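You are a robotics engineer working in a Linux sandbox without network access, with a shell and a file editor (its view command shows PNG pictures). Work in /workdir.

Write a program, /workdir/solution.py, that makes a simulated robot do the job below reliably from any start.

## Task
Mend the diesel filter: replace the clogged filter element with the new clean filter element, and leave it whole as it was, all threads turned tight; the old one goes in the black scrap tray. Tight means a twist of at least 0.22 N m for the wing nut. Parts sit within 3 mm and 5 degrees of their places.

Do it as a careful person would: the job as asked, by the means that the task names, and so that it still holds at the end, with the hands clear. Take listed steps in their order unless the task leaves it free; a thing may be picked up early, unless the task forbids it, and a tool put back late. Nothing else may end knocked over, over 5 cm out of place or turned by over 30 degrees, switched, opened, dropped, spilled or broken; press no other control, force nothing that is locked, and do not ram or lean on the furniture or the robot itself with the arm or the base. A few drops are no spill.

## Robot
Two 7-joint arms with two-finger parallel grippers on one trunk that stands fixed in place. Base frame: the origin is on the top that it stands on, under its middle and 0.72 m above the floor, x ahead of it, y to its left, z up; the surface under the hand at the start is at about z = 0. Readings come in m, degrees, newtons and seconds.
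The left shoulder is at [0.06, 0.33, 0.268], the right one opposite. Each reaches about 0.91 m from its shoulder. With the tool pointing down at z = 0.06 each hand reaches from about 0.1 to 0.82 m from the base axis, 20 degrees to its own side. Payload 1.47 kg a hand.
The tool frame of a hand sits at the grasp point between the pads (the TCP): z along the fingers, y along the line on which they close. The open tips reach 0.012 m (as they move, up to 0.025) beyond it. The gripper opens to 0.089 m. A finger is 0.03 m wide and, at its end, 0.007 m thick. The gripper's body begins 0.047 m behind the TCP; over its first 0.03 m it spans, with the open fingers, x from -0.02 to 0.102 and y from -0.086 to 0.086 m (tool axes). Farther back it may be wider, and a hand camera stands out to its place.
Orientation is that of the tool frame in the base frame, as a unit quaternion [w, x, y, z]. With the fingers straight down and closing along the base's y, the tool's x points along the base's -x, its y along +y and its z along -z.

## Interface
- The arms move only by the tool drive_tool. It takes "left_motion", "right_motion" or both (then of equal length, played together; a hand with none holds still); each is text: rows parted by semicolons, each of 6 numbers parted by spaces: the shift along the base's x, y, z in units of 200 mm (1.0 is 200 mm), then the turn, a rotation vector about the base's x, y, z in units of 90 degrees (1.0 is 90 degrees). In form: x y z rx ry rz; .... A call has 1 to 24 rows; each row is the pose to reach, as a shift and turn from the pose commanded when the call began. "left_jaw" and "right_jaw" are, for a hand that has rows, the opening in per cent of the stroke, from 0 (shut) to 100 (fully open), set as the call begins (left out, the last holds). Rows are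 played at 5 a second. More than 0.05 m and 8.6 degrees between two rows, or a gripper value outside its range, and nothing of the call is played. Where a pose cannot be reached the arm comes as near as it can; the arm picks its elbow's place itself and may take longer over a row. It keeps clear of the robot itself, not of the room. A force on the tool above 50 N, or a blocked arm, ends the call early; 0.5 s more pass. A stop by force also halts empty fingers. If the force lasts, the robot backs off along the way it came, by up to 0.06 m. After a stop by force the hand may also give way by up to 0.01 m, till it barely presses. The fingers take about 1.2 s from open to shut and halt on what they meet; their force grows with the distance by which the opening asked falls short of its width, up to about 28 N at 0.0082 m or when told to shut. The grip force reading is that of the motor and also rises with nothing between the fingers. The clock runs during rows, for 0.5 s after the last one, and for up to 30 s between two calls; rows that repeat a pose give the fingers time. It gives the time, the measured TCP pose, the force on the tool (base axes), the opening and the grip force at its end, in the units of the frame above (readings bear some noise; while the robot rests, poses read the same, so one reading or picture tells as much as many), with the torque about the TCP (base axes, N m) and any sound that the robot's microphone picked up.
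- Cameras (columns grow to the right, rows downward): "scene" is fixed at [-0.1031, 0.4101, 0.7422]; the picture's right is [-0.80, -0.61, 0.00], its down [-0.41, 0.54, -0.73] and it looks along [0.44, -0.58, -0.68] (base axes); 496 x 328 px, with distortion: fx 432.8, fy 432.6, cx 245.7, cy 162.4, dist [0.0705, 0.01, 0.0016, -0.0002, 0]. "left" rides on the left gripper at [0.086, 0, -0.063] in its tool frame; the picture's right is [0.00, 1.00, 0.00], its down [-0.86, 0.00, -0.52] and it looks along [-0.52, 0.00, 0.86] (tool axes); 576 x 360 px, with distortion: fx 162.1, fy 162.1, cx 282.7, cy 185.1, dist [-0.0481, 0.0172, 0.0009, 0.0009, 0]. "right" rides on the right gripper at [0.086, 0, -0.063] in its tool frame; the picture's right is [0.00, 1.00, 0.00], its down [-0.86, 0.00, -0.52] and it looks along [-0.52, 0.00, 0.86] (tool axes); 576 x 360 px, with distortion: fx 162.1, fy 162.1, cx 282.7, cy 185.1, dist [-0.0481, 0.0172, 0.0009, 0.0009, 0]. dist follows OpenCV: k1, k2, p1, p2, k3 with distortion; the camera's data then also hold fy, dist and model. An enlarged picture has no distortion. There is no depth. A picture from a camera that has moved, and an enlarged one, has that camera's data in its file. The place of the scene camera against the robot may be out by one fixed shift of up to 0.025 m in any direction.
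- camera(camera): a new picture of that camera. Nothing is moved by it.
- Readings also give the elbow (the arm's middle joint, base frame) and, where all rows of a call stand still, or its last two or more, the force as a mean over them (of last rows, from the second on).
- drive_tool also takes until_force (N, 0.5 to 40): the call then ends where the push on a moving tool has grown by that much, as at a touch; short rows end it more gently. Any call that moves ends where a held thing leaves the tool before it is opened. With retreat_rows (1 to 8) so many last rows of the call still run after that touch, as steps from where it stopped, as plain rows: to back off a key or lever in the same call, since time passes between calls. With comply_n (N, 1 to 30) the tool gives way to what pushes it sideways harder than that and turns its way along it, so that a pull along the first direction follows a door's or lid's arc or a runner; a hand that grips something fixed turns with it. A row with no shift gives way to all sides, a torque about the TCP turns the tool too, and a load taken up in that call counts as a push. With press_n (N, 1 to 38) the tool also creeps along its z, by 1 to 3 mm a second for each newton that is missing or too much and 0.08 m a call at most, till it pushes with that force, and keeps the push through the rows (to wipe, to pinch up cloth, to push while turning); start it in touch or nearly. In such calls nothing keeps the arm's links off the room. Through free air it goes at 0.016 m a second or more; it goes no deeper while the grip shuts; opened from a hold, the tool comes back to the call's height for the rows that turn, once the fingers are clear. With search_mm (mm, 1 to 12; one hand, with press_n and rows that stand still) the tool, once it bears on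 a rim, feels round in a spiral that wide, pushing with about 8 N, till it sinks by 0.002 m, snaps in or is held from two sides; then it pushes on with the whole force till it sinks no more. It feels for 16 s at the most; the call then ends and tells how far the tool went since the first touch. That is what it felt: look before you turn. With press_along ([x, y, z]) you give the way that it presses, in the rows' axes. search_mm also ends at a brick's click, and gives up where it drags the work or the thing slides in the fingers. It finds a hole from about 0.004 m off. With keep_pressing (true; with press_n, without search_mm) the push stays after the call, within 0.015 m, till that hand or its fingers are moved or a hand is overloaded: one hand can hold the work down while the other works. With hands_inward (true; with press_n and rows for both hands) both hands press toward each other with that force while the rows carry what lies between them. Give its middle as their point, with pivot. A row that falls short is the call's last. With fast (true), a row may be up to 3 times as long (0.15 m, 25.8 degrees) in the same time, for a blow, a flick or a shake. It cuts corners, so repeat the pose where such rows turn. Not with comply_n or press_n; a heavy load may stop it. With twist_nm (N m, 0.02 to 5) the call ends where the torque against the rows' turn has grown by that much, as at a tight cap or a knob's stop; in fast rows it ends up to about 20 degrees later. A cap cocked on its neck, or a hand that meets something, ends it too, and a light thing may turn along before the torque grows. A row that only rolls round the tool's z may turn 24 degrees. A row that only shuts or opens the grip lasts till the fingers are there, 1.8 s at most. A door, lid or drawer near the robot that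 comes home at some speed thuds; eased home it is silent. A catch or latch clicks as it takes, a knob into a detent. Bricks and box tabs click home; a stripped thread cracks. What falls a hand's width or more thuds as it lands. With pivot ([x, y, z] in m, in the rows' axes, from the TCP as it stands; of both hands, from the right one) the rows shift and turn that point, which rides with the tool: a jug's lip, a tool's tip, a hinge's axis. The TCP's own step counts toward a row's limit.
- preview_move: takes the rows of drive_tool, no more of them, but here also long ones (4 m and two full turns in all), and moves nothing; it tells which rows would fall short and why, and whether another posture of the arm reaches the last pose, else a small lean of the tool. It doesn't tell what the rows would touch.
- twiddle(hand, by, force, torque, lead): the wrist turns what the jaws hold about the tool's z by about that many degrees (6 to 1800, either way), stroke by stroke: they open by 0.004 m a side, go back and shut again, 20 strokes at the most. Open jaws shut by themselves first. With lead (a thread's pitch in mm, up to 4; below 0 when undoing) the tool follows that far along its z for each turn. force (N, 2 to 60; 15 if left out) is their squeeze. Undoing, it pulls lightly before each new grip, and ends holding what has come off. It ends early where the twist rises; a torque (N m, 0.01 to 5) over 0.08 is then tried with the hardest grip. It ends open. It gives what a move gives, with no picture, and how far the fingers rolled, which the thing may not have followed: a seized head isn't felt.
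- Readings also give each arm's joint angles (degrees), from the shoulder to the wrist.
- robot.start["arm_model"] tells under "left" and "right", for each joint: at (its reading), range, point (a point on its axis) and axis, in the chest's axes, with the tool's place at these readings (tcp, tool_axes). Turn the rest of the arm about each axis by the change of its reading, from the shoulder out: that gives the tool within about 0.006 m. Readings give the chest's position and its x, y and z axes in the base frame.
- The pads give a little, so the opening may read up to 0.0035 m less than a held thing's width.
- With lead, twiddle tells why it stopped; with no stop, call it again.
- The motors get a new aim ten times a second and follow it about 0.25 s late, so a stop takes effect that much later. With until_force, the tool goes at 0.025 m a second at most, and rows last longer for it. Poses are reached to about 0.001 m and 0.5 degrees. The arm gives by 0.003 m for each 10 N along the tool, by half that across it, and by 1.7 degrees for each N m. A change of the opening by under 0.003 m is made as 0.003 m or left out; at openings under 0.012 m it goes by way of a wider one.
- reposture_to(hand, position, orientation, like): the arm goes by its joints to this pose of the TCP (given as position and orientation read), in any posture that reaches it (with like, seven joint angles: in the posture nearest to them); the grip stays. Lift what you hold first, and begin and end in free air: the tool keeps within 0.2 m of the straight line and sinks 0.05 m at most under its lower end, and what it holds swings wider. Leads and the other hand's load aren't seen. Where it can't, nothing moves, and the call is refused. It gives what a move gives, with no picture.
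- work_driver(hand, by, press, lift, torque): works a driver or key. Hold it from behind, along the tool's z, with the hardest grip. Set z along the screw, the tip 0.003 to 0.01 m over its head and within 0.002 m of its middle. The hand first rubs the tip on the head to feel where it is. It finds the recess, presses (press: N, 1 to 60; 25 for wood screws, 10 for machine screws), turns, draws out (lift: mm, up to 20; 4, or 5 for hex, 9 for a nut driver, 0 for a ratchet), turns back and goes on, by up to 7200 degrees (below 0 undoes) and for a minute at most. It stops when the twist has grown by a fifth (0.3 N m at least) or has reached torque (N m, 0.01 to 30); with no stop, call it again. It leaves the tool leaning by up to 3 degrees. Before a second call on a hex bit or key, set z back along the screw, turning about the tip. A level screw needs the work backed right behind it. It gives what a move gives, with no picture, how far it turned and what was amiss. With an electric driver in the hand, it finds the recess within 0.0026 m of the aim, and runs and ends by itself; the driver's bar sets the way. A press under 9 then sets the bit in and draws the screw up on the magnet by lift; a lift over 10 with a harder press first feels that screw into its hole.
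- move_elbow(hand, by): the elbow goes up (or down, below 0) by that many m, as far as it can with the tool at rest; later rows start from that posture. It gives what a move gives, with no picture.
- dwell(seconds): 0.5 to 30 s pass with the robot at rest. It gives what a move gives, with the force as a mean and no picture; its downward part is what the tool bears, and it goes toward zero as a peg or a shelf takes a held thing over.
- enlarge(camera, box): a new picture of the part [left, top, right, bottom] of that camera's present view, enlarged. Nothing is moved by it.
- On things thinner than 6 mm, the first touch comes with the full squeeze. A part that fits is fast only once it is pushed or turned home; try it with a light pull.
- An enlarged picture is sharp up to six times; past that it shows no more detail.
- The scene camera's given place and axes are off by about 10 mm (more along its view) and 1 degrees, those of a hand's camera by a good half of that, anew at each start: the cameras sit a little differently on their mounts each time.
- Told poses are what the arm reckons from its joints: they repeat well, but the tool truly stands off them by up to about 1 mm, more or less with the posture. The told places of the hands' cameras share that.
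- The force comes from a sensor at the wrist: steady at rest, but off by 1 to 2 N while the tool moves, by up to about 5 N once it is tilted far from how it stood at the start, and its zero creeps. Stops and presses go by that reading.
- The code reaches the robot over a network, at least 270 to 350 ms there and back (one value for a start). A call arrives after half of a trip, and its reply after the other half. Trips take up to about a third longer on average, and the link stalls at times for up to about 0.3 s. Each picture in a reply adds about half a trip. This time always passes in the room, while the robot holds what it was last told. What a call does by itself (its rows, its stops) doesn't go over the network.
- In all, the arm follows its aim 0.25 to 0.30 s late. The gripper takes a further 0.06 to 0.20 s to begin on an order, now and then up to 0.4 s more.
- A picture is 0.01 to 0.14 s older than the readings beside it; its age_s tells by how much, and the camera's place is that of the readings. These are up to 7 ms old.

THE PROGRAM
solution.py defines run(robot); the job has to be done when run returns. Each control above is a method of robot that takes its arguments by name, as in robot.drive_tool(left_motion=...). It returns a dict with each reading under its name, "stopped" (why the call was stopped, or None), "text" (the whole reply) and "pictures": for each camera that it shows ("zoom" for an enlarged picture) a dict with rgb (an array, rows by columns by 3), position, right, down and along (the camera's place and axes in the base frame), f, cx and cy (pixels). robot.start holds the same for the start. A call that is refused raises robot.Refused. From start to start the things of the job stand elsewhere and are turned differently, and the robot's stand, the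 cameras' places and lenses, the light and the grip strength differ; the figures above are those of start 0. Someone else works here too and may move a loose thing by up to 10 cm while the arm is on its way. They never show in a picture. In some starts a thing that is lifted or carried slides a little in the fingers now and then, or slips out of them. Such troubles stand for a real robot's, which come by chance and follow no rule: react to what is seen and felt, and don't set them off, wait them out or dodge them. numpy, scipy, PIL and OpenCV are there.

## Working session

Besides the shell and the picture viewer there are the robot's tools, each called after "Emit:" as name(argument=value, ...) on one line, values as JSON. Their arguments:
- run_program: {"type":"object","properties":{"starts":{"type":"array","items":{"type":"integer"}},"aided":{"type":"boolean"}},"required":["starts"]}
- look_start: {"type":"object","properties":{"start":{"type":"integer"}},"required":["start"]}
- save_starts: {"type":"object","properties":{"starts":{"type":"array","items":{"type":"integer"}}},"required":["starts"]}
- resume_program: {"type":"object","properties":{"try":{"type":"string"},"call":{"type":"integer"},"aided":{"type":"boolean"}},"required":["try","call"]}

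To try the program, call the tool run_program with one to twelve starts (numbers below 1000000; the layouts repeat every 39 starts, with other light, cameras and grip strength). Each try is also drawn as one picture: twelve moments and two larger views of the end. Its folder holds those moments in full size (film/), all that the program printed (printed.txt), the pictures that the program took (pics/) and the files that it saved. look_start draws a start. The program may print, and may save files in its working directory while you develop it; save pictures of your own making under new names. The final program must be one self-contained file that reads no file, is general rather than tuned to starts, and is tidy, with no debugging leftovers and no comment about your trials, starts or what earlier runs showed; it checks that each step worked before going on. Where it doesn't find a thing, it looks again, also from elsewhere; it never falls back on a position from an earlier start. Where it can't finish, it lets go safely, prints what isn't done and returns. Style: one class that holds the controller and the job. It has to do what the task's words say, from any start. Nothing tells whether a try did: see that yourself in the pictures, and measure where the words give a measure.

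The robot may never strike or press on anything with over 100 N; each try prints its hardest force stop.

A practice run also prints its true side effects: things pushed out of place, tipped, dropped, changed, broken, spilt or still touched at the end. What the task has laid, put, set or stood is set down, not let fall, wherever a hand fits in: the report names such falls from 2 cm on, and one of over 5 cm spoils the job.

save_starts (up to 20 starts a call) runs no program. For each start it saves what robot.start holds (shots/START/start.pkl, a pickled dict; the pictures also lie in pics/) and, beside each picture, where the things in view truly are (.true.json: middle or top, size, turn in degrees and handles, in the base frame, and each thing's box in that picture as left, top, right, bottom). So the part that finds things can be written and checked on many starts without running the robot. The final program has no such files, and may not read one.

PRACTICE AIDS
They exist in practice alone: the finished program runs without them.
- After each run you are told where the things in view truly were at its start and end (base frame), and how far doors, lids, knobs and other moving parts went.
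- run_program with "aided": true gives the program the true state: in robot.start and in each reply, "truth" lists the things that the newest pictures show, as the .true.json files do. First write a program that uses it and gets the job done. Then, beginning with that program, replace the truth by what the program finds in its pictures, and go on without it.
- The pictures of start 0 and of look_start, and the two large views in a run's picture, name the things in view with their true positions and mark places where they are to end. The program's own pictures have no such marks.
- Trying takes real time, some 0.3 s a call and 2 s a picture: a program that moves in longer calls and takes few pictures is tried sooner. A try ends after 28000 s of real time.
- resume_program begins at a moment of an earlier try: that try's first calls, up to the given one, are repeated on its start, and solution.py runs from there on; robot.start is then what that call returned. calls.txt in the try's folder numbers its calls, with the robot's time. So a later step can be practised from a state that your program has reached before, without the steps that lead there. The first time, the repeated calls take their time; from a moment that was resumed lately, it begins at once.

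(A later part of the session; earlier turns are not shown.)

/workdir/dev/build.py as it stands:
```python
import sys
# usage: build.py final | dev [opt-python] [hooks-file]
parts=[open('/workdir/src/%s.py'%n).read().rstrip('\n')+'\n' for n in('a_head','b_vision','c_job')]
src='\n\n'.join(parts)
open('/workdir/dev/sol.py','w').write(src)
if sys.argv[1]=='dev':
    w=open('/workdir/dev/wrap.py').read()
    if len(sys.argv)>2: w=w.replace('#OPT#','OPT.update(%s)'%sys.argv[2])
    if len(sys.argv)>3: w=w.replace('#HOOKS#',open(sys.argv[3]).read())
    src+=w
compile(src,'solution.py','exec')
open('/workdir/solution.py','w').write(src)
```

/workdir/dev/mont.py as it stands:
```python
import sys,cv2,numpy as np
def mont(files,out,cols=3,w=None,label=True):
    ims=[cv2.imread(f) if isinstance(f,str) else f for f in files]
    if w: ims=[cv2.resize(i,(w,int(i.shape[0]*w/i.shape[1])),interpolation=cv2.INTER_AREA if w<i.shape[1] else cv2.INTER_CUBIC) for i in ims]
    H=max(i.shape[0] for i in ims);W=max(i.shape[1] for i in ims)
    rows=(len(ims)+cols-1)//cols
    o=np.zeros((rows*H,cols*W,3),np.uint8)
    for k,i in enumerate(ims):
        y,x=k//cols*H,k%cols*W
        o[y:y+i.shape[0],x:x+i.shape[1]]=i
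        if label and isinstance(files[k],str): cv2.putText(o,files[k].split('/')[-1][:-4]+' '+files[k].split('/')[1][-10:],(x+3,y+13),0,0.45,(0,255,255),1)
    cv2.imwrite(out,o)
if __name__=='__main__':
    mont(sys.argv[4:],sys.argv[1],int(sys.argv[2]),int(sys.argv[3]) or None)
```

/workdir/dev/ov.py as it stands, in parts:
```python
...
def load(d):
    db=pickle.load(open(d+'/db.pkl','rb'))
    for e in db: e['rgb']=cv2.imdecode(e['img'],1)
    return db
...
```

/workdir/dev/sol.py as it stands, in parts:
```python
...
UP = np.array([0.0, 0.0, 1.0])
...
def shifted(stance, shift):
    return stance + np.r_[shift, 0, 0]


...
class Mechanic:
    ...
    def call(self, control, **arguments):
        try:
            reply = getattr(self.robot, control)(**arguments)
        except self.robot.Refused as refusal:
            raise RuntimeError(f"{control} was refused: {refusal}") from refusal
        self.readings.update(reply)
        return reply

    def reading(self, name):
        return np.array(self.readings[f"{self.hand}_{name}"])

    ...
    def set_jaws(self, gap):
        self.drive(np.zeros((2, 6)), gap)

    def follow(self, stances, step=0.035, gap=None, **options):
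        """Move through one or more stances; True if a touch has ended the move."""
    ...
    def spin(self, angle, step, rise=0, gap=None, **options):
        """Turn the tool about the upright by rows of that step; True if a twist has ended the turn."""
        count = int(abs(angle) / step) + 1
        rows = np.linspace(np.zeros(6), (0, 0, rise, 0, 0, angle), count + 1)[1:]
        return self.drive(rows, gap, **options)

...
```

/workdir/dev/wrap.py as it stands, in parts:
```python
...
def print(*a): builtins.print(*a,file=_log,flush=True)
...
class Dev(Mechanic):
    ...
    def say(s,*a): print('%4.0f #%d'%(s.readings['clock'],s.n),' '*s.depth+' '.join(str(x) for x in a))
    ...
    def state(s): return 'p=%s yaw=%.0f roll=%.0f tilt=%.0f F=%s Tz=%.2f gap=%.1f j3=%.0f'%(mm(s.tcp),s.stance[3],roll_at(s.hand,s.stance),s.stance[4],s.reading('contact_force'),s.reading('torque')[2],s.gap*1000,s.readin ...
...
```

```bash
cd /workdir && python3 dev/build.py dev && grep -v POSTURE runs/016_start30/log.txt | awk '/tighten_nut/{c++} c==1{print}' | grep -v "filter ok" | sed -n 34,62p | cut -c1-150; python3 dev/ov.py 016_start2:55,56,57,59
```

```text
 764 #408    fit[74] nut ok s=0.47 c=0.83 [204.4 10.4 136.5] y175 t0 err=[-0.6 0.4 0.0] tilt=0
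 773 #414    shut p=[205.3 10.8 163.6] yaw=-6 roll=-108 tilt=-0 F=[0.5 2.6 0. ] Tz=-0.01 gap=18.0 j3=34
 779 #415    wind -180 False p=[204.4 10.8 162.4] yaw=-186 roll=73 tilt=-0 F=[-2.2  2.1  0.8] Tz=0.03 gap=18.0 j3=63
 783 #418    fit[75] nut ok s=0.53 c=0.82 [204.1 10.4 135.9] y175 t0 err=[-0.9 0.4 0.4] tilt=0
 793 #424    shut p=[204.5 10.6 161.7] yaw=-5 roll=-108 tilt=0 F=[0.1 1.6 0.1] Tz=-0.01 gap=18.0 j3=32
 798 #425    wind -180 False p=[205.2 10.8 160.9] yaw=-186 roll=73 tilt=0 F=[3.8 1.  0.1] Tz=-0.05 gap=18.0 j3=63
 804 #428    fit[76] nut ok s=0.49 c=0.81 [204.2 10.5 135.3] y175 t0 err=[-0.8 0.5 -0.2] tilt=0
 809 #431    shut p=[203.8 10.7 161.5] yaw=-5 roll=-108 tilt=0 F=[0.2 0.9 0. ] Tz=-0.01 gap=18.0 j3=32
 812 #432    wind -180 True p=[204.5 10.7 161.3] yaw=-77 roll=-36 tilt=0 F=[ 0.2 -0.1  0.9] Tz=-0.21 gap=16.9 j3=43
 819 #437    twist -0.09 p=[204.5 10.8 161.3] yaw=-77 roll=-36 tilt=0 F=[1.  0.2 0.2] Tz=-0.07 gap=16.9 j3=43
 822 #440    fit[77] nut ok s=0.49 c=0.69 [204.1 10.1 135.0] y123 t0 err=[-0.9 0.1 -0.5] tilt=0
 831 #446    shut p=[205.0 9.8 161.8] yaw=-57 roll=-56 tilt=0 F=[1.2 1.4 0.1] Tz=-0.03 gap=18.0 j3=39
 833 #447    wind -146 True p=[204.8 9.5 161.5] yaw=-79 roll=-34 tilt=0 F=[-0.3 -0.1  0.4] Tz=-0.25 gap=16.9 j3=42
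 840 #452    twist -0.12 p=[204.9 9.5 161.5] yaw=-79 roll=-34 tilt=0 F=[ 0.  -0.5  0.2] Tz=-0.12 gap=16.9 j3=42
 843 #455    fit[78] nut ok s=0.51 c=0.70 [204.2 10.5 135.0] y121 t0 err=[-0.8 0.5 -0.5] tilt=0
 848 #457    shut p=[204.6 11.0 161.7] yaw=-59 roll=-54 tilt=0 F=[2.1 2.  0.1] Tz=-0.02 gap=18.0 j3=39
 849 #458    wind -144 True p=[204.7 10.9 161.5] yaw=-83 roll=-30 tilt=-0 F=[0.2 0.1 0.4] Tz=-0.12 gap=17.3 j3=42
 856 #463    twist -0.10 p=[204.7 10.9 161.5] yaw=-83 roll=-30 tilt=-0 F=[0.4 0.2 0.2] Tz=-0.10 gap=17.3 j3=42
 859 #466    fit[79] nut ok s=0.49 c=0.71 [204.2 10.3 135.1] y113 t0 err=[-0.8 0.3 -0.4] tilt=0
 863 #468    shut p=[204.9 10.4 161.4] yaw=-67 roll=-46 tilt=-0 F=[1.9 0.6 0.8] Tz=-0.01 gap=18.0 j3=39
 865 #469    wind -136 True p=[204.8 9.9 161.3] yaw=-89 roll=-24 tilt=-0 F=[ 0.2 -0.5  1. ] Tz=-0.21 gap=16.9 j3=42
 872 #474    twist -0.12 p=[204.8 10.0 161.3] yaw=-89 roll=-24 tilt=-0 F=[-0.3 -0.8  0.2] Tz=-0.09 gap=16.9 j3=42
 875 #477    fit[80] nut ok s=0.51 c=0.71 [204.1 10.3 135.0] y-69 t0 err=[-0.9 0.3 -0.5] tilt=0
 884 #483    shut p=[204.7 10.7 162.5] yaw=-69 roll=-44 tilt=0 F=[2.4 1.4 0.2] Tz=-0.01 gap=18.0 j3=39
 887 #484    wind -134 True p=[204.8 10.5 162.2] yaw=-92 roll=-21 tilt=0 F=[ 0.  -0.2  0.7] Tz=-0.21 gap=16.9 j3=42
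 893 #489    twist -0.11 p=[204.8 10.6 162.2] yaw=-91 roll=-22 tilt=0 F=[-0.4 -1.5  0.8] Tz=-0.09 gap=16.9 j3=42
 896 #492    fit[81] nut ok s=0.52 c=0.65 [204.2 10.6 135.0] y-71 t0 err=[-0.8 0.6 -0.5] tilt=0
 906 #498    shut p=[204.9 10.1 160.8] yaw=-72 roll=-41 tilt=0 F=[2.2 1.6 0.4] Tz=-0.05 gap=18.0 j3=38
 908 #499    wind -131 True p=[204.8 10.4 160.6] yaw=-94 roll=-19 tilt=0 F=[-0.4  0.3  0.9] Tz=-0.25 gap=16.9 j3=41
```

View /workdir/dev/m.png

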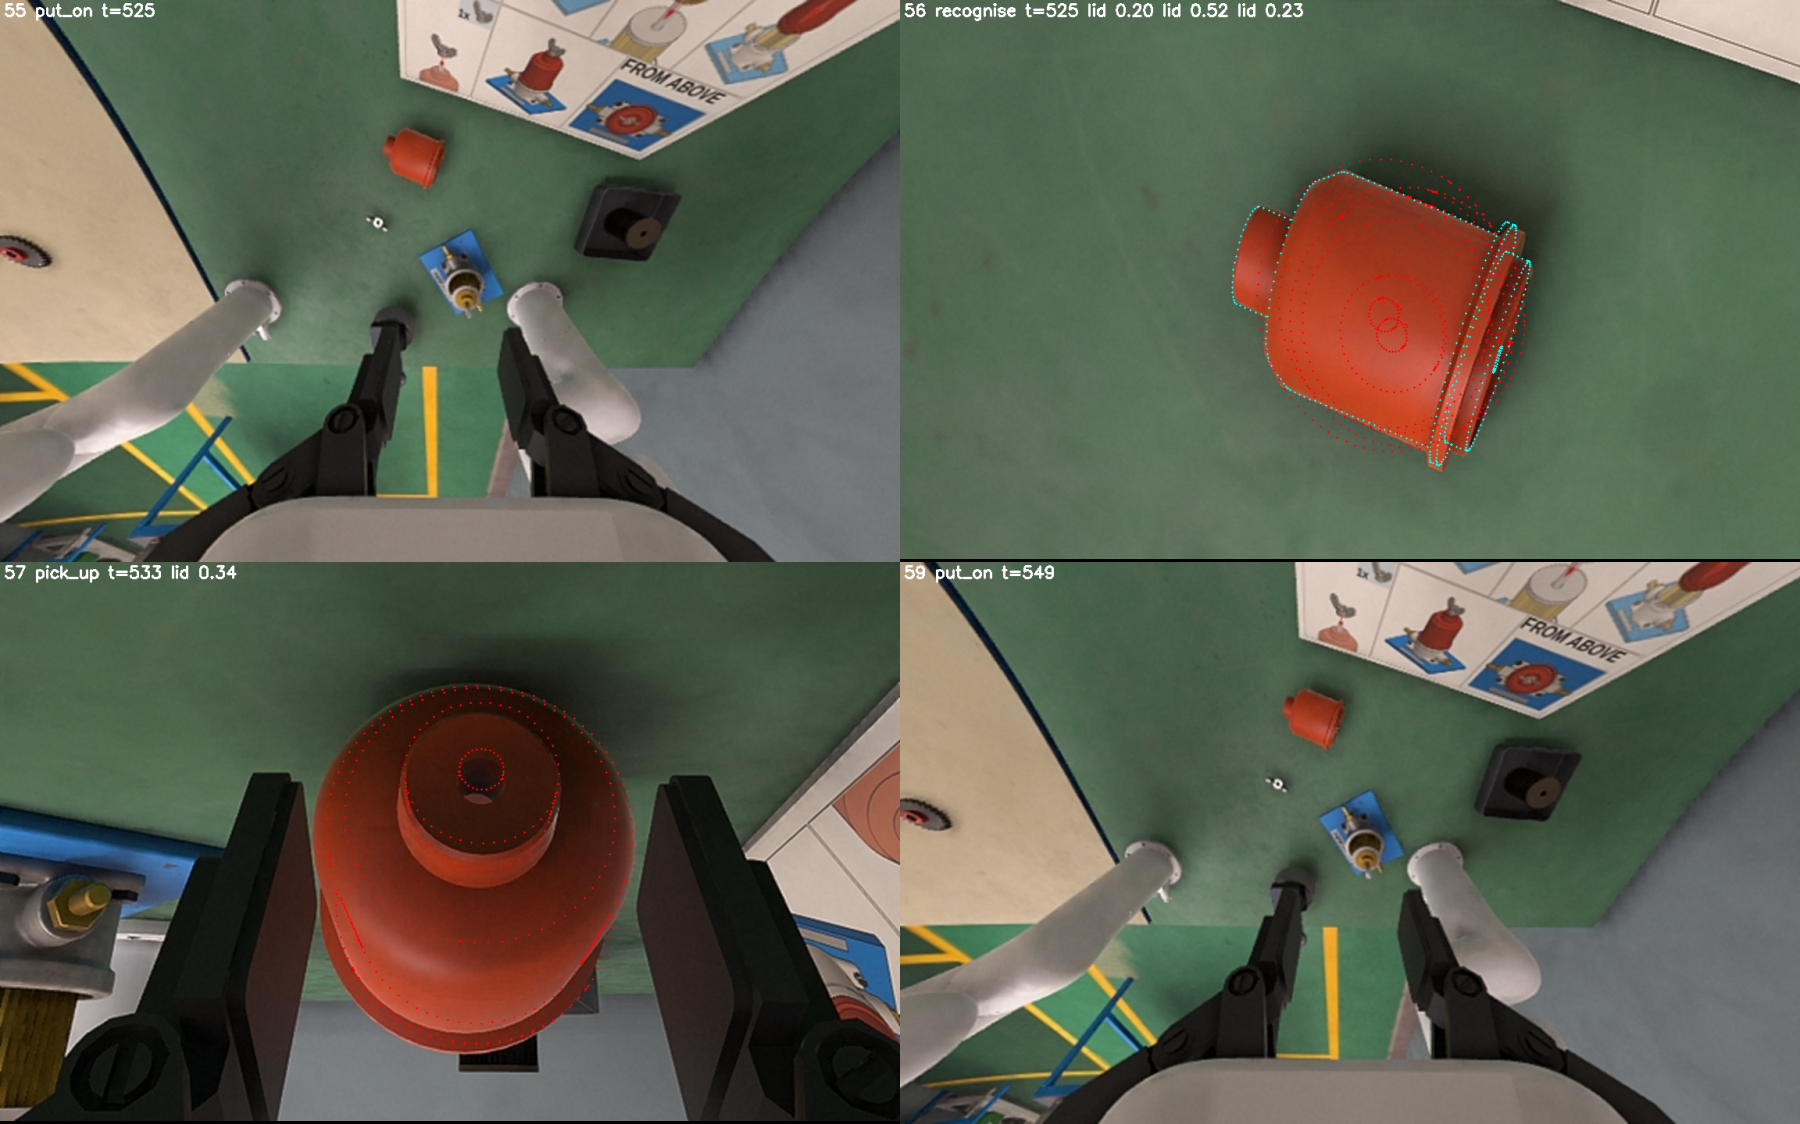

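```bash
cd /workdir && cat > dev/t8.py <<'E'
import sys; sys.path.insert(0,'/workdir/dev')
from ov import *
for s,r in ((9,range(23,31)),(14,range(24,32))):
    db=load('/workdir/runs/016_start%d'%s)
    for i in r:
        t=db[i]['truth']; print(s,i,db[i]['t'],[(n[:8],t[n]['centre'],t[n]['yaw'],t[n]['tilt']) for n in('filter bowl','wing nut')])
print(t['wing nut']); print(t['filter bowl'])
E
python3 dev/t8.py; sed -n 140,166p runs/016_start9/calls.txt | tr '\n' ';'; cat runs/016_start9/printed.txt | head
```

```text
9 23 228.4 [('filter b', [0.177, 0.005, 0.076], -70.0, 0), ('wing nut', [0.177, 0.005, 0.152], 160.0, 0)]
9 24 246.8 [('filter b', [0.177, 0.005, 0.076], -70.0, 0), ('wing nut', [0.177, 0.005, 0.153], -19.0, 0)]
9 25 264.4 [('filter b', [0.177, 0.005, 0.076], -70.0, 0), ('wing nut', [0.177, 0.005, 0.154], 161.0, 0)]
9 26 283.3 [('filter b', [0.177, 0.005, 0.076], -70.0, 0), ('wing nut', [0.177, 0.005, 0.154], -19.0, 0)]
9 27 293.5 [('filter b', [0.176, 0.005, 0.076], 82.0, 0), ('wing nut', [0.176, 0.006, 0.164], 138.0, 0)]
9 28 310.6 [('filter b', [0.176, 0.005, 0.076], 82.0, 0), ('wing nut', [0.241, 0.2, 0.012], 57.0, 0)]
9 29 321.0 [('filter b', [0.176, 0.005, 0.076], 82.0, 0), ('wing nut', [0.241, 0.2, 0.012], 57.0, 0)]
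9 30 327.7 [('filter b', [0.176, 0.005, 0.076], 82.0, 0), ('wing nut', [0.241, 0.2, 0.012], 57.0, 0)]
14 24 219.7 [('filter b', [0.277, 0.112, 0.076], -146.0, 0), ('wing nut', [0.277, 0.112, 0.153], 153.0, 0)]
14 25 235.7 [('filter b', [0.277, 0.112, 0.076], -146.0, 0), ('wing nut', [0.277, 0.112, 0.153], -27.0, 0)]
14 26 251.6 [('filter b', [0.277, 0.112, 0.076], -146.0, 0), ('wing nut', [0.277, 0.112, 0.154], 153.0, 0)]
14 27 270.1 [('filter b', [0.277, 0.112, 0.076], -146.0, 0), ('wing nut', [0.277, 0.113, 0.154], -43.0, 0)]
14 28 280.5 [('filter b', [0.276, 0.113, 0.076], 25.0, 0), ('wing nut', [0.276, 0.113, 0.165], 131.0, 0)]
14 29 298.5 [('filter b', [0.276, 0.113, 0.076], 25.0, 0), ('wing nut', [0.311, -0.091, 0.012], 18.0, 0)]
14 30 308.6 [('filter b', [0.276, 0.113, 0.076], 25.0, 0), ('wing nut', [0.311, -0.091, 0.012], 18.0, 0)]
14 31 314.7 [('filter b', [0.276, 0.113, 0.076], 25.0, 0), ('wing nut', [0.311, -0.091, 0.012], 18.0, 0)]
{'name': 'wing nut', 'centre': [0.311, -0.091, 0.012], 'size': [0.046, 0.018, 0.023], 'yaw': 18.0, 'tilt': 0, 'foot_top_z': [0.0, 0.023]}
{'name': 'filter bowl', 'centre': [0.276, 0.113, 0.076], 'size': [0.176, 0.12, 0.152], 'yaw': 25.0, 'tilt': 0, 'foot_top_z': [0.0, 0.152]}
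140 255.4 s drive_tool;141 258.2 s drive_tool;142 259.6 s drive_tool;143 261.7 s drive_tool;144 264.4 s drive_tool;145 264.7 s enlarge;146 266.6 s drive_tool;147 267.9 s drive_tool;148 269.3 s drive_tool;149 270.6 s drive_tool;150 271.8 s drive_tool;151 274.1 s drive_tool;152 277.0 s drive_tool;153 278.5 s drive_tool;154 280.6 s drive_tool;155 283.3 s drive_tool;156 283.7 s enlarge;157 285.5 s drive_tool;158 286.8 s drive_tool;159 288.9 s drive_tool;160 291.9 s drive_tool;161 293.5 s drive_tool;162 293.9 s enlarge;163 295.6 s drive_tool;164 297.2 s drive_tool;165 300.7 s drive_tool;166 302.9 s drive_tool;
```

```bash
cd /workdir && cat > dev/h_jam.py <<'E'
    def test(s):
        s.hand='right'
        def show(t):
            r=s.call('camera',camera='right'); n=s.truth['wing nut']; f=s.truth['filter bowl']
            s.say(t,s.state(),'T',s.reading('torque'),'nut',n['centre'],n['yaw'],n['tilt'],'filter',f['yaw'])
        show('start')
        for k in range(5):
            s.spin(8,4); show('ccw')
        for k in range(5):
            s.spin(-8,4); show('cw')
        st=s.stance
        s.follow(shifted(st,0.004*UP),0.001,until_force=5); show('pull')
        s.follow(st,0.001,until_force=5); show('back')
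        for k in range(4):
            s.spin(8,4); show('ccw')
        for k in range(4):
            s.spin(-8,4); show('cw')
        s.set_jaws(0.058); show('open'); s.set_jaws(0); show('shut')
        for k in range(4):
            s.spin(8,4); show('ccw')
        st=s.stance
        s.follow(shifted(st,0.004*UP),0.001,until_force=5); show('pull')
E
python3 dev/build.py dev "dict(main='test')" dev/h_jam.py
```

```text
(no output)
```

Emit:
resume_program(try="016_start9", call=159, aided=true)

```text
start 9: the program ran to its end; ended at 346 s after 55 calls; force stops 0; side effects: ff nut is still touched; picture: runs/018_start9/film.png
truly, at the start (base frame, m): filter bowl middle [0.177, 0.005, 0.076], turned -70.0 degrees; clean filter element middle [0.095, 0.185, 0.038], turned -51.0 degrees; filter lid middle [0.177, 0.005, 0.091], turned -70.0 degrees; wing nut middle [0.177, 0.005, 0.147], turned -70.0 degrees; scrap top [0.091, -0.192, 0.004], turned -90.0 degrees; leaflet middle [0.486, 0.144, 0.133], turned -80.0 degrees
truly, at the end (base frame, m): filter bowl middle [0.177, 0.006, 0.076], turned -60.0 degrees; clean filter element middle [0.095, 0.185, 0.038], turned -51.0 degrees; filter lid middle [0.176, 0.006, 0.091], turned -60.0 degrees; wing nut middle [0.176, 0.006, 0.158], turned -9.0 degrees; scrap top [0.091, -0.192, 0.004], turned -90.0 degrees; black scrap tray middle [0.091, -0.192, 0.02], turned -90.0 degrees; leaflet middle [0.486, 0.144, 0.133], turned -80.0 degrees
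```

```bash
cd /workdir && cat runs/018_start9/log.txt | grep -v POSTURE | cut -c1-200
```

```text
 289 #1 start p=[175.7 5.7 169.6] yaw=-199 roll=90 tilt=0 F=[0.3 0.2 0.2] Tz=0.01 gap=18.0 j3=42 T [-0.1  0.1  0. ] nut [0.177, 0.005, 0.154] -19.0 0 filter -70.0
 291 #3 ccw p=[175.6 5.6 169.6] yaw=-191 roll=82 tilt=-0 F=[0.5 0.6 0.5] Tz=-0.04 gap=18.0 j3=41 T [-0.1  0.1 -0. ] nut [0.177, 0.005, 0.154] -18.0 0 filter -70.0
 293 #5 ccw p=[175.6 5.4 169.6] yaw=-183 roll=74 tilt=0 F=[0.4 0.1 0.2] Tz=0.03 gap=17.3 j3=39 T [-0.1  0.1  0. ] nut [0.177, 0.005, 0.154] -18.0 0 filter -70.0
 295 #7 ccw p=[175.8 5.3 169.6] yaw=-176 roll=67 tilt=-0 F=[2.3 0.  0.1] Tz=-0.24 gap=16.8 j3=38 T [-0.2  0.1 -0.2] nut [0.177, 0.005, 0.154] -18.0 0 filter -70.0
 297 #9 ccw p=[175.3 5.5 169.6] yaw=-169 roll=60 tilt=-0 F=[-1.7  0.4  0.6] Tz=-0.94 gap=18.5 j3=37 T [-0.2 -0.1 -0.9] nut [0.176, 0.005, 0.154] -15.0 0 filter -67.0
 299 #11 ccw p=[175.5 5.7 169.7] yaw=-161 roll=52 tilt=-0 F=[ 0.   1.  -0.3] Tz=-1.01 gap=18.5 j3=36 T [-0.2  0.1 -1. ] nut [0.177, 0.006, 0.154] -7.0 0 filter -60.0
 301 #13 cw p=[175.9 5.5 169.7] yaw=-167 roll=58 tilt=0 F=[ 2.9 -0.4  0.1] Tz=0.04 gap=16.8 j3=37 T [-0.1  0.1  0. ] nut [0.177, 0.006, 0.154] -9.0 0 filter -60.0
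 303 #15 cw p=[175.9 5.6 169.7] yaw=-175 roll=66 tilt=0 F=[1.  0.1 0.2] Tz=0.02 gap=16.8 j3=38 T [-0.   0.1  0. ] nut [0.177, 0.006, 0.154] -17.0 0 filter -60.0
 305 #17 cw p=[175.9 5.7 169.6] yaw=-183 roll=74 tilt=0 F=[ 0.2  0.3 -0.2] Tz=0.03 gap=16.8 j3=39 T [-0.   0.1  0. ] nut [0.177, 0.006, 0.154] -25.0 0 filter -60.0
 307 #19 cw p=[176.0 5.7 169.6] yaw=-191 roll=82 tilt=0 F=[-0.6  0.2  0.1] Tz=0.04 gap=16.8 j3=41 T [ 0.  -0.1  0. ] nut [0.177, 0.006, 0.154] -33.0 0 filter -60.0
 309 #21 cw p=[175.9 5.8 169.6] yaw=-199 roll=90 tilt=0 F=[ 0.4  0.4 -0.3] Tz=0.05 gap=16.8 j3=42 T [-0.1  0.1  0.1] nut [0.177, 0.006, 0.154] -41.0 0 filter -60.0
 311 #23 pull p=[175.9 5.8 169.6] yaw=-199 roll=90 tilt=0 F=[ 0.4  0.3 -0.3] Tz=0.03 gap=16.8 j3=42 T [-0.1  0.1  0. ] nut [0.177, 0.006, 0.154] -41.0 0 filter -60.0
 313 #25 back p=[175.9 5.8 169.6] yaw=-199 roll=90 tilt=0 F=[ 0.4  0.6 -0.3] Tz=0.02 gap=16.8 j3=42 T [-0.1  0.1  0. ] nut [0.177, 0.006, 0.154] -41.0 0 filter -60.0
 315 #27 ccw p=[176.0 5.6 169.6] yaw=-191 roll=82 tilt=-0 F=[0.2 0.7 0.3] Tz=-0.02 gap=16.8 j3=40 T [-0.1  0.  -0. ] nut [0.177, 0.006, 0.154] -33.0 0 filter -60.0
 317 #29 ccw p=[176.0 5.6 169.6] yaw=-183 roll=74 tilt=-0 F=[0.8 0.  0.3] Tz=-0.02 gap=16.8 j3=39 T [-0.   0.1 -0. ] nut [0.177, 0.006, 0.154] -25.0 0 filter -60.0
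 319 #31 ccw p=[175.9 5.6 169.6] yaw=-176 roll=66 tilt=0 F=[ 2.1 -1.2  0.5] Tz=-0.02 gap=16.8 j3=38 T [-0.1  0.  -0. ] nut [0.177, 0.006, 0.154] -18.0 0 filter -60.0
 321 #33 ccw p=[175.6 5.8 169.7] yaw=-167 roll=58 tilt=0 F=[ 0.9 -0.5 -0.1] Tz=0.01 gap=16.8 j3=37 T [-0.  0.  0.] nut [0.176, 0.006, 0.154] -9.0 0 filter -60.0
 323 #35 cw p=[175.6 5.8 169.7] yaw=-175 roll=66 tilt=0 F=[ 0.1  0.3 -0.1] Tz=0.01 gap=16.8 j3=38 T [-0.  0.  0.] nut [0.176, 0.006, 0.154] -17.0 0 filter -60.0
 325 #37 cw p=[175.9 5.6 169.7] yaw=-183 roll=74 tilt=0 F=[ 0.5  0.8 -0.4] Tz=0.05 gap=16.8 j3=39 T [-0.1  0.1  0.1] nut [0.176, 0.006, 0.154] -25.0 0 filter -60.0
 327 #39 cw p=[175.9 5.7 169.6] yaw=-191 roll=82 tilt=-0 F=[0.4 0.5 0. ] Tz=0.04 gap=16.8 j3=40 T [-0.1  0.1  0. ] nut [0.177, 0.006, 0.154] -33.0 0 filter -60.0
 329 #41 cw p=[175.9 5.7 169.6] yaw=-199 roll=90 tilt=-0 F=[ 0.2  0.5 -0.2] Tz=0.04 gap=16.8 j3=42 T [-0.1  0.1  0. ] nut [0.177, 0.006, 0.154] -41.0 0 filter -60.0
 332 #43 open p=[175.9 5.7 169.6] yaw=-199 roll=90 tilt=-0 F=[0.2 0.5 0. ] Tz=0.01 gap=58.0 j3=42 T [-0.1  0.   0. ] nut [0.177, 0.006, 0.154] -41.0 0 filter -60.0
 335 #45 shut p=[175.9 5.7 169.5] yaw=-199 roll=90 tilt=0 F=[ 0.2  0.4 -0.1] Tz=0.00 gap=16.8 j3=42 T [-0.1  0.1  0. ] nut [0.176, 0.006, 0.154] -41.0 0 filter -60.0
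 337 #47 ccw p=[175.9 5.7 169.6] yaw=-191 roll=82 tilt=0 F=[0.5 0.2 0.2] Tz=-0.01 gap=16.8 j3=40 T [-0.   0.1 -0. ] nut [0.177, 0.006, 0.154] -33.0 0 filter -60.0
 339 #49 ccw p=[175.9 5.6 169.6] yaw=-183 roll=74 tilt=0 F=[-0.1  0.3  0.3] Tz=-0.02 gap=16.8 j3=39 T [-0. -0. -0.] nut [0.177, 0.006, 0.154] -25.0 0 filter -60.0
 341 #51 ccw p=[175.9 5.7 169.6] yaw=-175 roll=66 tilt=0 F=[0.5 0.2 0.3] Tz=0.01 gap=16.8 j3=38 T [-0.   0.1  0. ] nut [0.176, 0.006, 0.154] -17.0 0 filter -60.0
 343 #53 ccw p=[175.9 5.7 169.6] yaw=-167 roll=58 tilt=0 F=[0.3 0.9 0.1] Tz=0.01 gap=16.8 j3=36 T [-0.1  0.   0. ] nut [0.176, 0.006, 0.154] -9.0 0 filter -60.0
 345 #55 pull p=[175.8 5.8 173.8] yaw=-167 roll=58 tilt=0 F=[ 0.3  0.4 -0.1] Tz=0.00 gap=16.8 j3=36 T [-0.1  0.1  0. ] nut [0.176, 0.006, 0.158] -9.0 0 filter -60.0
END real 167 cpu 1
```

```bash
cd /workdir && ls && cat src/a_head.py
```

```text
dev
pics
runs
shots
solution.py
src
src_v0
start0
"""Replace the clogged element of the diesel filter.

The filter is a stack on a centre stud: element, brass clamp cup, lid, wing nut. The robot unscrews the nut, lays
nut, lid and cup on the bench, sets the old element in the scrap tray, threads the new element, cup, lid and nut
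back on, and tightens the nut against the wrist's torque sensor. Things are found by their colours and measured by
fitting the edges of their shapes to enlarged hand camera pictures. Lengths are in m and angles in degrees.
"""
from types import SimpleNamespace

import cv2
import numpy as np
from scipy.optimize import least_squares
from scipy.spatial import ConvexHull
from scipy.spatial.transform import Rotation

UP = np.array([0.0, 0.0, 1.0])

# The robot.
SHOULDERS = {"right": np.array([0.06, -0.33, 0.268]), "left": np.array([0.06, 0.33, 0.268])}
SIDES = {"right": 1, "left": -1}
UPPER_ARM, FOREARM, WRIST_OFFSET, HAND_LENGTH = 0.2977, 0.3511, 0.076, 0.2468
SHORTEST_REACH, LONGEST_REACH = 0.135, 0.633    # shoulder to wrist
LARGEST_ROLL = 150
ROW_UNITS = np.array([0.2] * 3 + [90] * 3)
STROKE = 0.0888             # the gripper's full opening
FINGER_TIPS = 0.025         # how far the finger tips reach beyond the TCP
POLE = np.array([(0, 0, 0.03, 0.055), (0.035, 0, 0.1, 0.032), (-0.02, 0, 0.1, 0.035), (-0.09, 0, 0.1, 0.035),
                 (-0.12, 0, 0.79, 0.07)] + [(0.02 - 0.21 * z, 0, z, 0.025) for z in np.arange(0.14, 0.76, 0.035)])
FOLDING = [(0.3, 40, 0.42), (0.2, 65, 0.63), (0.2, 160, 0.63)]    # radius, bearing, height: from ready to at rest

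# The job.
STUD_TOP = 0.152
THREAD_START = 0.1425       # where the nut's base rests before the thread takes it
PITCH = 0.00125
TIGHT = 0.38                # N m, well over the 0.22 that is asked
CRUISE = 0.18               # whatever hangs lowest from the hand travels at this height
TALL = 0.275                # the height given to whatever hides the bench, such as the leaflet
ROOMY = 0.035               # more clearance than this is no better
LARGEST_TILT = 60
NUT_GAP = 0.058             # the open fingers pass the wings
TRIES = 5
STAND_OFF = 0.045           # a laden hand stays back by this much to see past its load
LOOKOUTS = np.array([(0.30, -0.12, 0.42), (0.27, 0.10, 0.42), (0.34, -0.32, 0.42), (0.22, -0.02, 0.45),
                     (0.44, -0.20, 0.42), (0.26, 0.24, 0.42)])
CALIBRATION = [(0, 0, 0.3, 0), (0.03, 0.07, 0.22, 0), (0, 0, 0.205, 90), (0, 0, 0.205, 0), (0.03, -0.05, 0.205, -45),
               (0, 0, 0.205, -90)]      # views of the filter: back from it, aside, height, roll
FUMBLING = [np.zeros(3)] + [radius * np.array([np.cos(k * 2.4), np.sin(k * 2.4), 0])
                            for k, radius in enumerate(np.linspace(0.0008, 0.002, 9))]    # offsets to try on the stud
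MAP = np.stack(np.meshgrid(np.arange(-0.3, 1.1, 0.01), np.arange(-1.1, 0.7, 0.01), [0.0], indexing="ij"), -1)[:, :, 0]
SECTION_CELL = 0.00025


# ---------------------------------------------------------------- geometry

def unit(vectors):
    return vectors / (np.linalg.norm(vectors, axis=-1, keepdims=True) + 1e-12)


def wrap(angle):
    return (angle + 180) % 360 - 180


def turn(axis, angle):
    return Rotation.from_rotvec(np.radians(angle) * np.asarray(axis, float)).as_matrix()


def heading(vector):
    return np.degrees(np.arctan2(vector[..., 1], vector[..., 0]))


def direction(angle):
    return np.stack([np.cos(np.radians(angle)), np.sin(np.radians(angle)), np.zeros_like(angle, float)], -1)


def stances_at(places, yaws, tilt=0):
    """A stance is a pose of the tool: x, y, z, yaw and tilt. These are all that join the places with the yaws."""
    return np.array([[*place, yaw, tilt] for place in np.atleast_2d(places) for yaw in yaws], float)


def tool_axes(stances):
    """Fingers down, turned by the yaw, then tilted about the closing line (above 0: the camera goes up)."""
    return Rotation.from_euler("ZY", stances[..., 3:] + (0, 180), degrees=True).as_matrix()


def shifted(stance, shift):
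    return stance + np.r_[shift, 0, 0]


def drawn_back(stance, distance):
    return shifted(stance, -distance * tool_axes(stance)[:, 2])


def roll_at(hand, stances):
    """The roll of the wrist; it is 0 where the camera stands on the side away from the shoulder."""
    return wrap(heading(stances[..., :3] - SHOULDERS[hand]) - 180 - stances[..., 3])


def yaw_at(hand, place, roll):
    return heading(place - SHOULDERS[hand]) - 180 - roll


def polar_stance(hand, radius, bearing, height):
    """A stance given from the shoulder, its bearing counted toward the other arm, with no roll."""
    bearing *= SIDES[hand]
    return np.r_[(SHOULDERS[hand] + radius * direction(bearing))[:2], height, bearing - 180, 0]


def arm_plane(hand, stances):
    """The arm's bearing, and its elbow and wrist (out, up) in the upright plane through the shoulder."""
    along = tool_axes(stances)[..., 2]
    flange = stances[..., :3] - HAND_LENGTH * along - SHOULDERS[hand]
    out = direction(heading(flange))
    wrist = flange - WRIST_OFFSET * unit(np.cross(np.cross(out, UP), along))
    wrist = np.stack([np.sum(wrist * out, -1), wrist[..., 2]], -1)
    span = np.linalg.norm(wrist, axis=-1)
    cosine = (UPPER_ARM ** 2 + span ** 2 - FOREARM ** 2) / (2 * UPPER_ARM * span)
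    lean = np.arctan2(wrist[..., 0], wrist[..., 1]) - np.arccos(np.clip(cosine, -1, 1))
    return heading(flange), UPPER_ARM * np.stack([np.sin(lean), np.cos(lean)], -1), wrist


def upright_joints(hand, stance):
    """The joint angles for a fingers-down stance with the whole arm in one upright plane."""
    bearing, elbow, wrist = arm_plane(hand, stance)
    shoulder = np.degrees(np.arctan2(*elbow)) - 10.2
    forearm = np.degrees(np.arctan2(*(wrist - elbow))) + 12.8
    side = SIDES[hand]
    return np.array([side * bearing, shoulder, 0, forearm - shoulder, 0, 180 - forearm, side * roll_at(hand, stance)])


def arm_balls(hand, stances):
    """Balls (x, y, z, radius) that cover the arm, for each stance: the first five stay near the shoulder."""
    bearing, elbow, wrist = arm_plane(hand, stances)
    out, aside = direction(bearing), direction(bearing - 90 * SIDES[hand])
    origin = 0 * elbow
    forearm = wrist - elbow
    joints = [(origin - (0, 0.21), 0, 0.06), (origin - (0, 0.11), 0, 0.05), (origin, 0, 0.06), (origin, -0.085, 0.052),
              (0.3 * elbow, -0.06, 0.05), (0.65 * elbow, 0, 0.06), (elbow, 0, 0.052), (elbow, 0.075, 0.05),
              (elbow + 0.4 * forearm, 0.01, 0.06), (elbow + 0.75 * forearm, 0.055, 0.045), (wrist, 0.075, 0.04),
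              (wrist, 0, 0.045)]
    return np.stack([np.c_[SHOULDERS[hand] + at[:, :1] * out + at[:, 1:] * UP + offset * aside, np.full(len(at), radius)]
                     for at, offset, radius in joints], 1)


def hand_balls(stances, gap, load=()):
    """Balls that cover the gripper, its camera and its load, for each stance: the first eight are clear of the tips."""
    finger = [(0.02, -0.11, 0.042), (0.045 + gap / 4, -0.055, 0.022), (gap / 2 + 0.012, -0.022, 0.018),
              (gap / 2 + 0.005, 0.008, 0.016)]
    balls = np.array([(0.086, 0, -0.066, 0.02), (0.06, 0, -0.11, 0.016), (0, 0, -0.18, 0.047), (0, 0, -0.25, 0.047),
                      *[(0, side * y, z, radius) for y, z, radius in finger for side in (-1, 1)], *load])
    centres = stances[:, None, :3] + np.einsum("nij,bj->nbi", tool_axes(stances), balls[:, :3])
    return np.dstack([centres, np.broadcast_to(balls[:, 3], centres.shape[:2])])


def gaps_to_balls(balls, others):
    """For each stance, the least gap between its balls and the others."""
    apart = np.linalg.norm(balls[..., :, None, :3] - others[..., None, :, :3], axis=-1)
    return (apart - balls[..., :, None, 3] - others[..., None, :, 3]).min((-1, -2))


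def gaps_to_posts(balls, posts):
    """For each stance, the least gap between its balls and upright posts (x, y, radius, top)."""
    aside = np.hypot(balls[..., :1] - posts[:, 0], balls[..., 1:2] - posts[:, 1]) - posts[:, 2]
    above = balls[..., 2:3] - posts[:, 3]
    apart = np.hypot(np.maximum(aside, 0), np.maximum(above, 0)) + np.minimum(np.maximum(aside, above), 0)
    return (apart - balls[..., 3:]).min((-1, -2), initial=1)


def within_reach(hand, stances):
    """The stances, drawn in toward the shoulder where the arm could not stretch so far."""
    bearing, _, wrist = arm_plane(hand, stances)
    excess = wrist[:, 0] - np.sqrt(np.maximum(LONGEST_REACH ** 2 - wrist[:, 1] ** 2, 0))
    return np.c_[stances[:, :3] - np.maximum(excess, 0)[:, None] * direction(bearing), stances[:, 3:]]


def route(hand, start, goal, height, swing):
    """Three legs of stances: up, across and down. Across runs straight (swing 0) or round the shoulder (swing 1)."""
    ends = np.array([start, goal])
    outs = ends[:, :3] - SHOULDERS[hand]
    radius, bearing = np.linspace(*np.c_[np.hypot(outs[:, 0], outs[:, 1]), heading(outs)], 20).T
    across = np.linspace(start, goal, 20)
    across[:, :3] += swing * (SHOULDERS[hand] + radius[:, None] * direction(bearing) - across[:, :3])
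    across[:, 2] = height
    return [within_reach(hand, leg) for leg in (np.linspace(start, across[0], 8), across, np.linspace(across[-1], goal, 8))]


def spaced(stances, step):
    """Stances along a way, no more than a step and 7.5 degrees apart; the first is left out."""
    moves = np.diff(stances, axis=0)
    sizes = np.maximum(np.linalg.norm(moves[:, :3], axis=1) / step, np.linalg.norm(moves[:, 3:], axis=1) / 7.5)
    progress = np.r_[0, np.cumsum(sizes)]
    marks = np.linspace(0, progress[-1], int(progress[-1]) + 2)[1:]
    return np.stack([np.interp(marks, progress, column) for column in stances.T], 1)


# ---------------------------------------------------------------- shapes

def make_body(profiles, blocks):
    """The edges of a body made of turned profiles (r, z; counter-clockwise) and convex blocks, given in mm."""
    edges, walls, planes = [], [], []
    section = np.zeros((680, 200), np.uint8)
    for profile in profiles:
        line = np.array(profile, float) / 1000
        cv2.fillPoly(section, [np.rint(line / SECTION_CELL).astype(np.int32)], 1)
        sides = np.roll(line, -1, 0) - line
        normals = unit(sides)[:, ::-1] * (1, -1)
        for i, (r, z) in enumerate(line):
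            if r > 0:
                out = direction(np.linspace(0, 360, 24 + int(r * 1500), endpoint=False))
                faces = [out * nr + UP * nz for nr, nz in normals[[i - 1, i]]]
                edges.append(np.stack([out * r + UP * z, np.cross(UP, out), *faces], 1))
            if r + abs(sides[i, 0]) > 0 and abs(normals[i, 0]) > 0.1:
                count = int(np.linalg.norm(sides[i]) * 500) + 1
                walls += [[*(line[i] + sides[i] * (k + 0.5) / count), *normals[i]] for k in range(count)]
    for block in blocks:
        hull = ConvexHull(np.array(block, float) / 1000)
        planes.append(np.unique(hull.equations.round(6), axis=0))
        for face, others in enumerate(hull.neighbors):
            for k, other in enumerate(others):
                n1, n2 = hull.equations[[face, other], :3]
                if face < other and n1 @ n2 < 0.999:
                    a, b = hull.points[np.delete(hull.simplices[face], k)]
                    count = int(np.sqrt(np.linalg.norm(b - a) * 4500)) + 1
                    edges.append([[a + (b - a) * (i + 0.5) / count, unit(b - a), n1, n2] for i in range(count)])
    return SimpleNamespace(edges=np.concatenate(edges), walls=np.reshape(walls, (-1, 4)), planes=planes,
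                           section=cv2.erode(section, np.ones((3, 3), np.uint8)))


def make_thing(label, colours, profiles=(), blocks=(), **facts):
    body = make_body(profiles, blocks)
    points = body.edges[:, 0]
    return SimpleNamespace(label=label, colours=colours, profiles=profiles, blocks=blocks, body=body, points=points,
                           radius=np.hypot(points[:, 0], points[:, 1]).max(), height=points[:, 2].max(), **facts)


def slab(half_length, half_width, height):
    return [(x * half_length, y * half_width, z) for x in (-1, 1) for y in (-1, 1) for z in (0, height)]


BOWL = [(0, 8), (8, 8), (33, 20), (38.6, 51.5), (38.6, 53.5), (32, 53.5), (32, 22), (4, 22), (4, 150.7), (3, 152), (0, 152)]
ELEMENT = [(5.1, 0), (27, 0), (27, 3), (26.3, 3), (26.3, 71), (27, 71), (27, 75), (5.1, 75)]
CUP = [(5, 0), (20, 0), (20, 4), (12, 4), (12, 16), (5, 16)]
LID = [(4.4, 0), (31, 0), (31, 8), (39, 8), (39, 10.5), (34.5, 10.5), (34.5, 58), (34, 65), (29, 72), (15.2, 74),
       (15.2, 89), (4.4, 89)]
HUB = [(4.4, 0), (9, 0), (9, 12), (4.4, 12)]
WING = [(4.6, 12), (15.5, 23), (21, 22.6), (22.7, 14.4), (8.5, 0.2)]

# seat: the height of a part's base on the stud; grip: the TCP over that base; width: the gap between the pads;
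# tilts: those at which it can come to rest; waist: where on its axis it is taken when it has fallen over, its width
# there, and the tilt of the tool for that.
THINGS = {
    "filter": make_thing("filter", ("blue", "red"), [BOWL], [slab(85, 60, 7)], tilts=(0,)),
    "tray": make_thing("scrap tray", ("dark",), [], [slab(70, 65, 40)], tilts=(0,)),
    "old": make_thing("clogged element", ("dark",), [ELEMENT], seat=0.022, grip=0.0855, width=0.053,
                      tilts=(0, 90), waist=(0.0375, 0.053, 0)),
    "new": make_thing("clean element", ("yellow", "pale"), [ELEMENT], seat=0.022, grip=0.0855, width=0.053,
                      tilts=(0, 90), waist=(0.055, 0.053, -30)),
    "cup": make_thing("clamp cup", ("yellow",), [CUP], seat=0.097, grip=0.030, width=0.0235,
                      tilts=(0, 124, 180), waist=(0.003, 0.04, -15)),
    "lid": make_thing("lid", ("red",), [LID], seat=0.046, grip=0.0995, width=0.029,
                      tilts=(0, 95, 180), waist=(0.088, 0.029, -30)),
    "nut": make_thing("wing nut", ("grey",), [HUB], [[(side * x, y, z) for x, z in WING for y in (-1.9, 1.9)] for side in (-1, 1)],
                      seat=0.135, grip=0.0265, width=0.0175, tilts=(0, 90), waist=(0.016, 0.044, -15)),
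}


def filter_body(stack):
    """The bowl with the given parts seated on its stud; the nut is left out, as it turns."""
    parts = [THINGS[name] for name in stack if name != "nut"]
    seated = [np.add(profile, (0, 1000 * part.seat)) for part in parts for profile in part.profiles]
    return make_body([BOWL] + seated, THINGS["filter"].blocks)


def make_pose(place, axes):
    return SimpleNamespace(place=place, axes=axes)


def middle_of(thing, pose):
    return pose.place + pose.axes[:, 2] * thing.height / 2


def points_of(thing, pose):
    return thing.points @ pose.axes.T + pose.place


def is_upright(pose):
    return pose.axes[2, 2] > 0.96


def posts_of(thing, pose):
    """Upright posts (x, y, radius, top) that cover a thing."""
    middle, points = middle_of(thing, pose)[:2], points_of(thing, pose)
    if thing is THINGS["filter"]:
        return [(*middle, thing.radius, 0.035), (*middle, 0.04, 0.165)]
    return [(*middle, np.linalg.norm(points[:, :2] - middle, axis=1).max(), points[:, 2].max())]


def grasps(thing, pose):
    """The stances in which a part can be taken, and its width between the pads."""
    axis = pose.axes[:, 2]
    if is_upright(pose):
        yaws = heading(pose.axes[:, 0]) + (np.array([0, 180]) if thing.blocks else np.arange(0, 360, 10))
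        return stances_at(pose.place + thing.grip * axis, yaws), thing.width
    height, width, tilt = thing.waist
    yaws = np.arange(0, 360, 10) if axis[2] < -0.96 else heading(axis) + np.array([180] if tilt else [0, 180])
    stances = stances_at(pose.place + height * axis, yaws, tilt)
    cosine, sine = direction(abs(tilt))[:2]
    back = (0.002 + 0.015 * sine - stances[0, 2]) / cosine + FINGER_TIPS - 0.003
    return np.array([drawn_back(stance, max(back, 0)) for stance in stances]), width


def resting_poses(thing, middle, tilts):
    """The poses in which a thing can rest on the bench with its middle over a point."""
    poses = []
    for tilt in tilts:
        if tilt % 180:
            rolls = (72, 108) if thing.blocks else (0,)
            choices = [turn(UP, yaw) @ turn((0, 1, 0), tilt) @ turn(UP, roll) for yaw in range(0, 360, 15) for roll in rolls]
        else:
            choices = [turn(UP, yaw) @ turn((0, 1, 0), tilt) for yaw in (range(0, 180, 10) if thing.blocks else (0,))]
        for axes in choices:
            level = middle - axes[:, 2] * thing.height / 2
            poses.append((np.r_[level[:2], -(thing.points @ axes[2]).min()], axes))
    return poses
```

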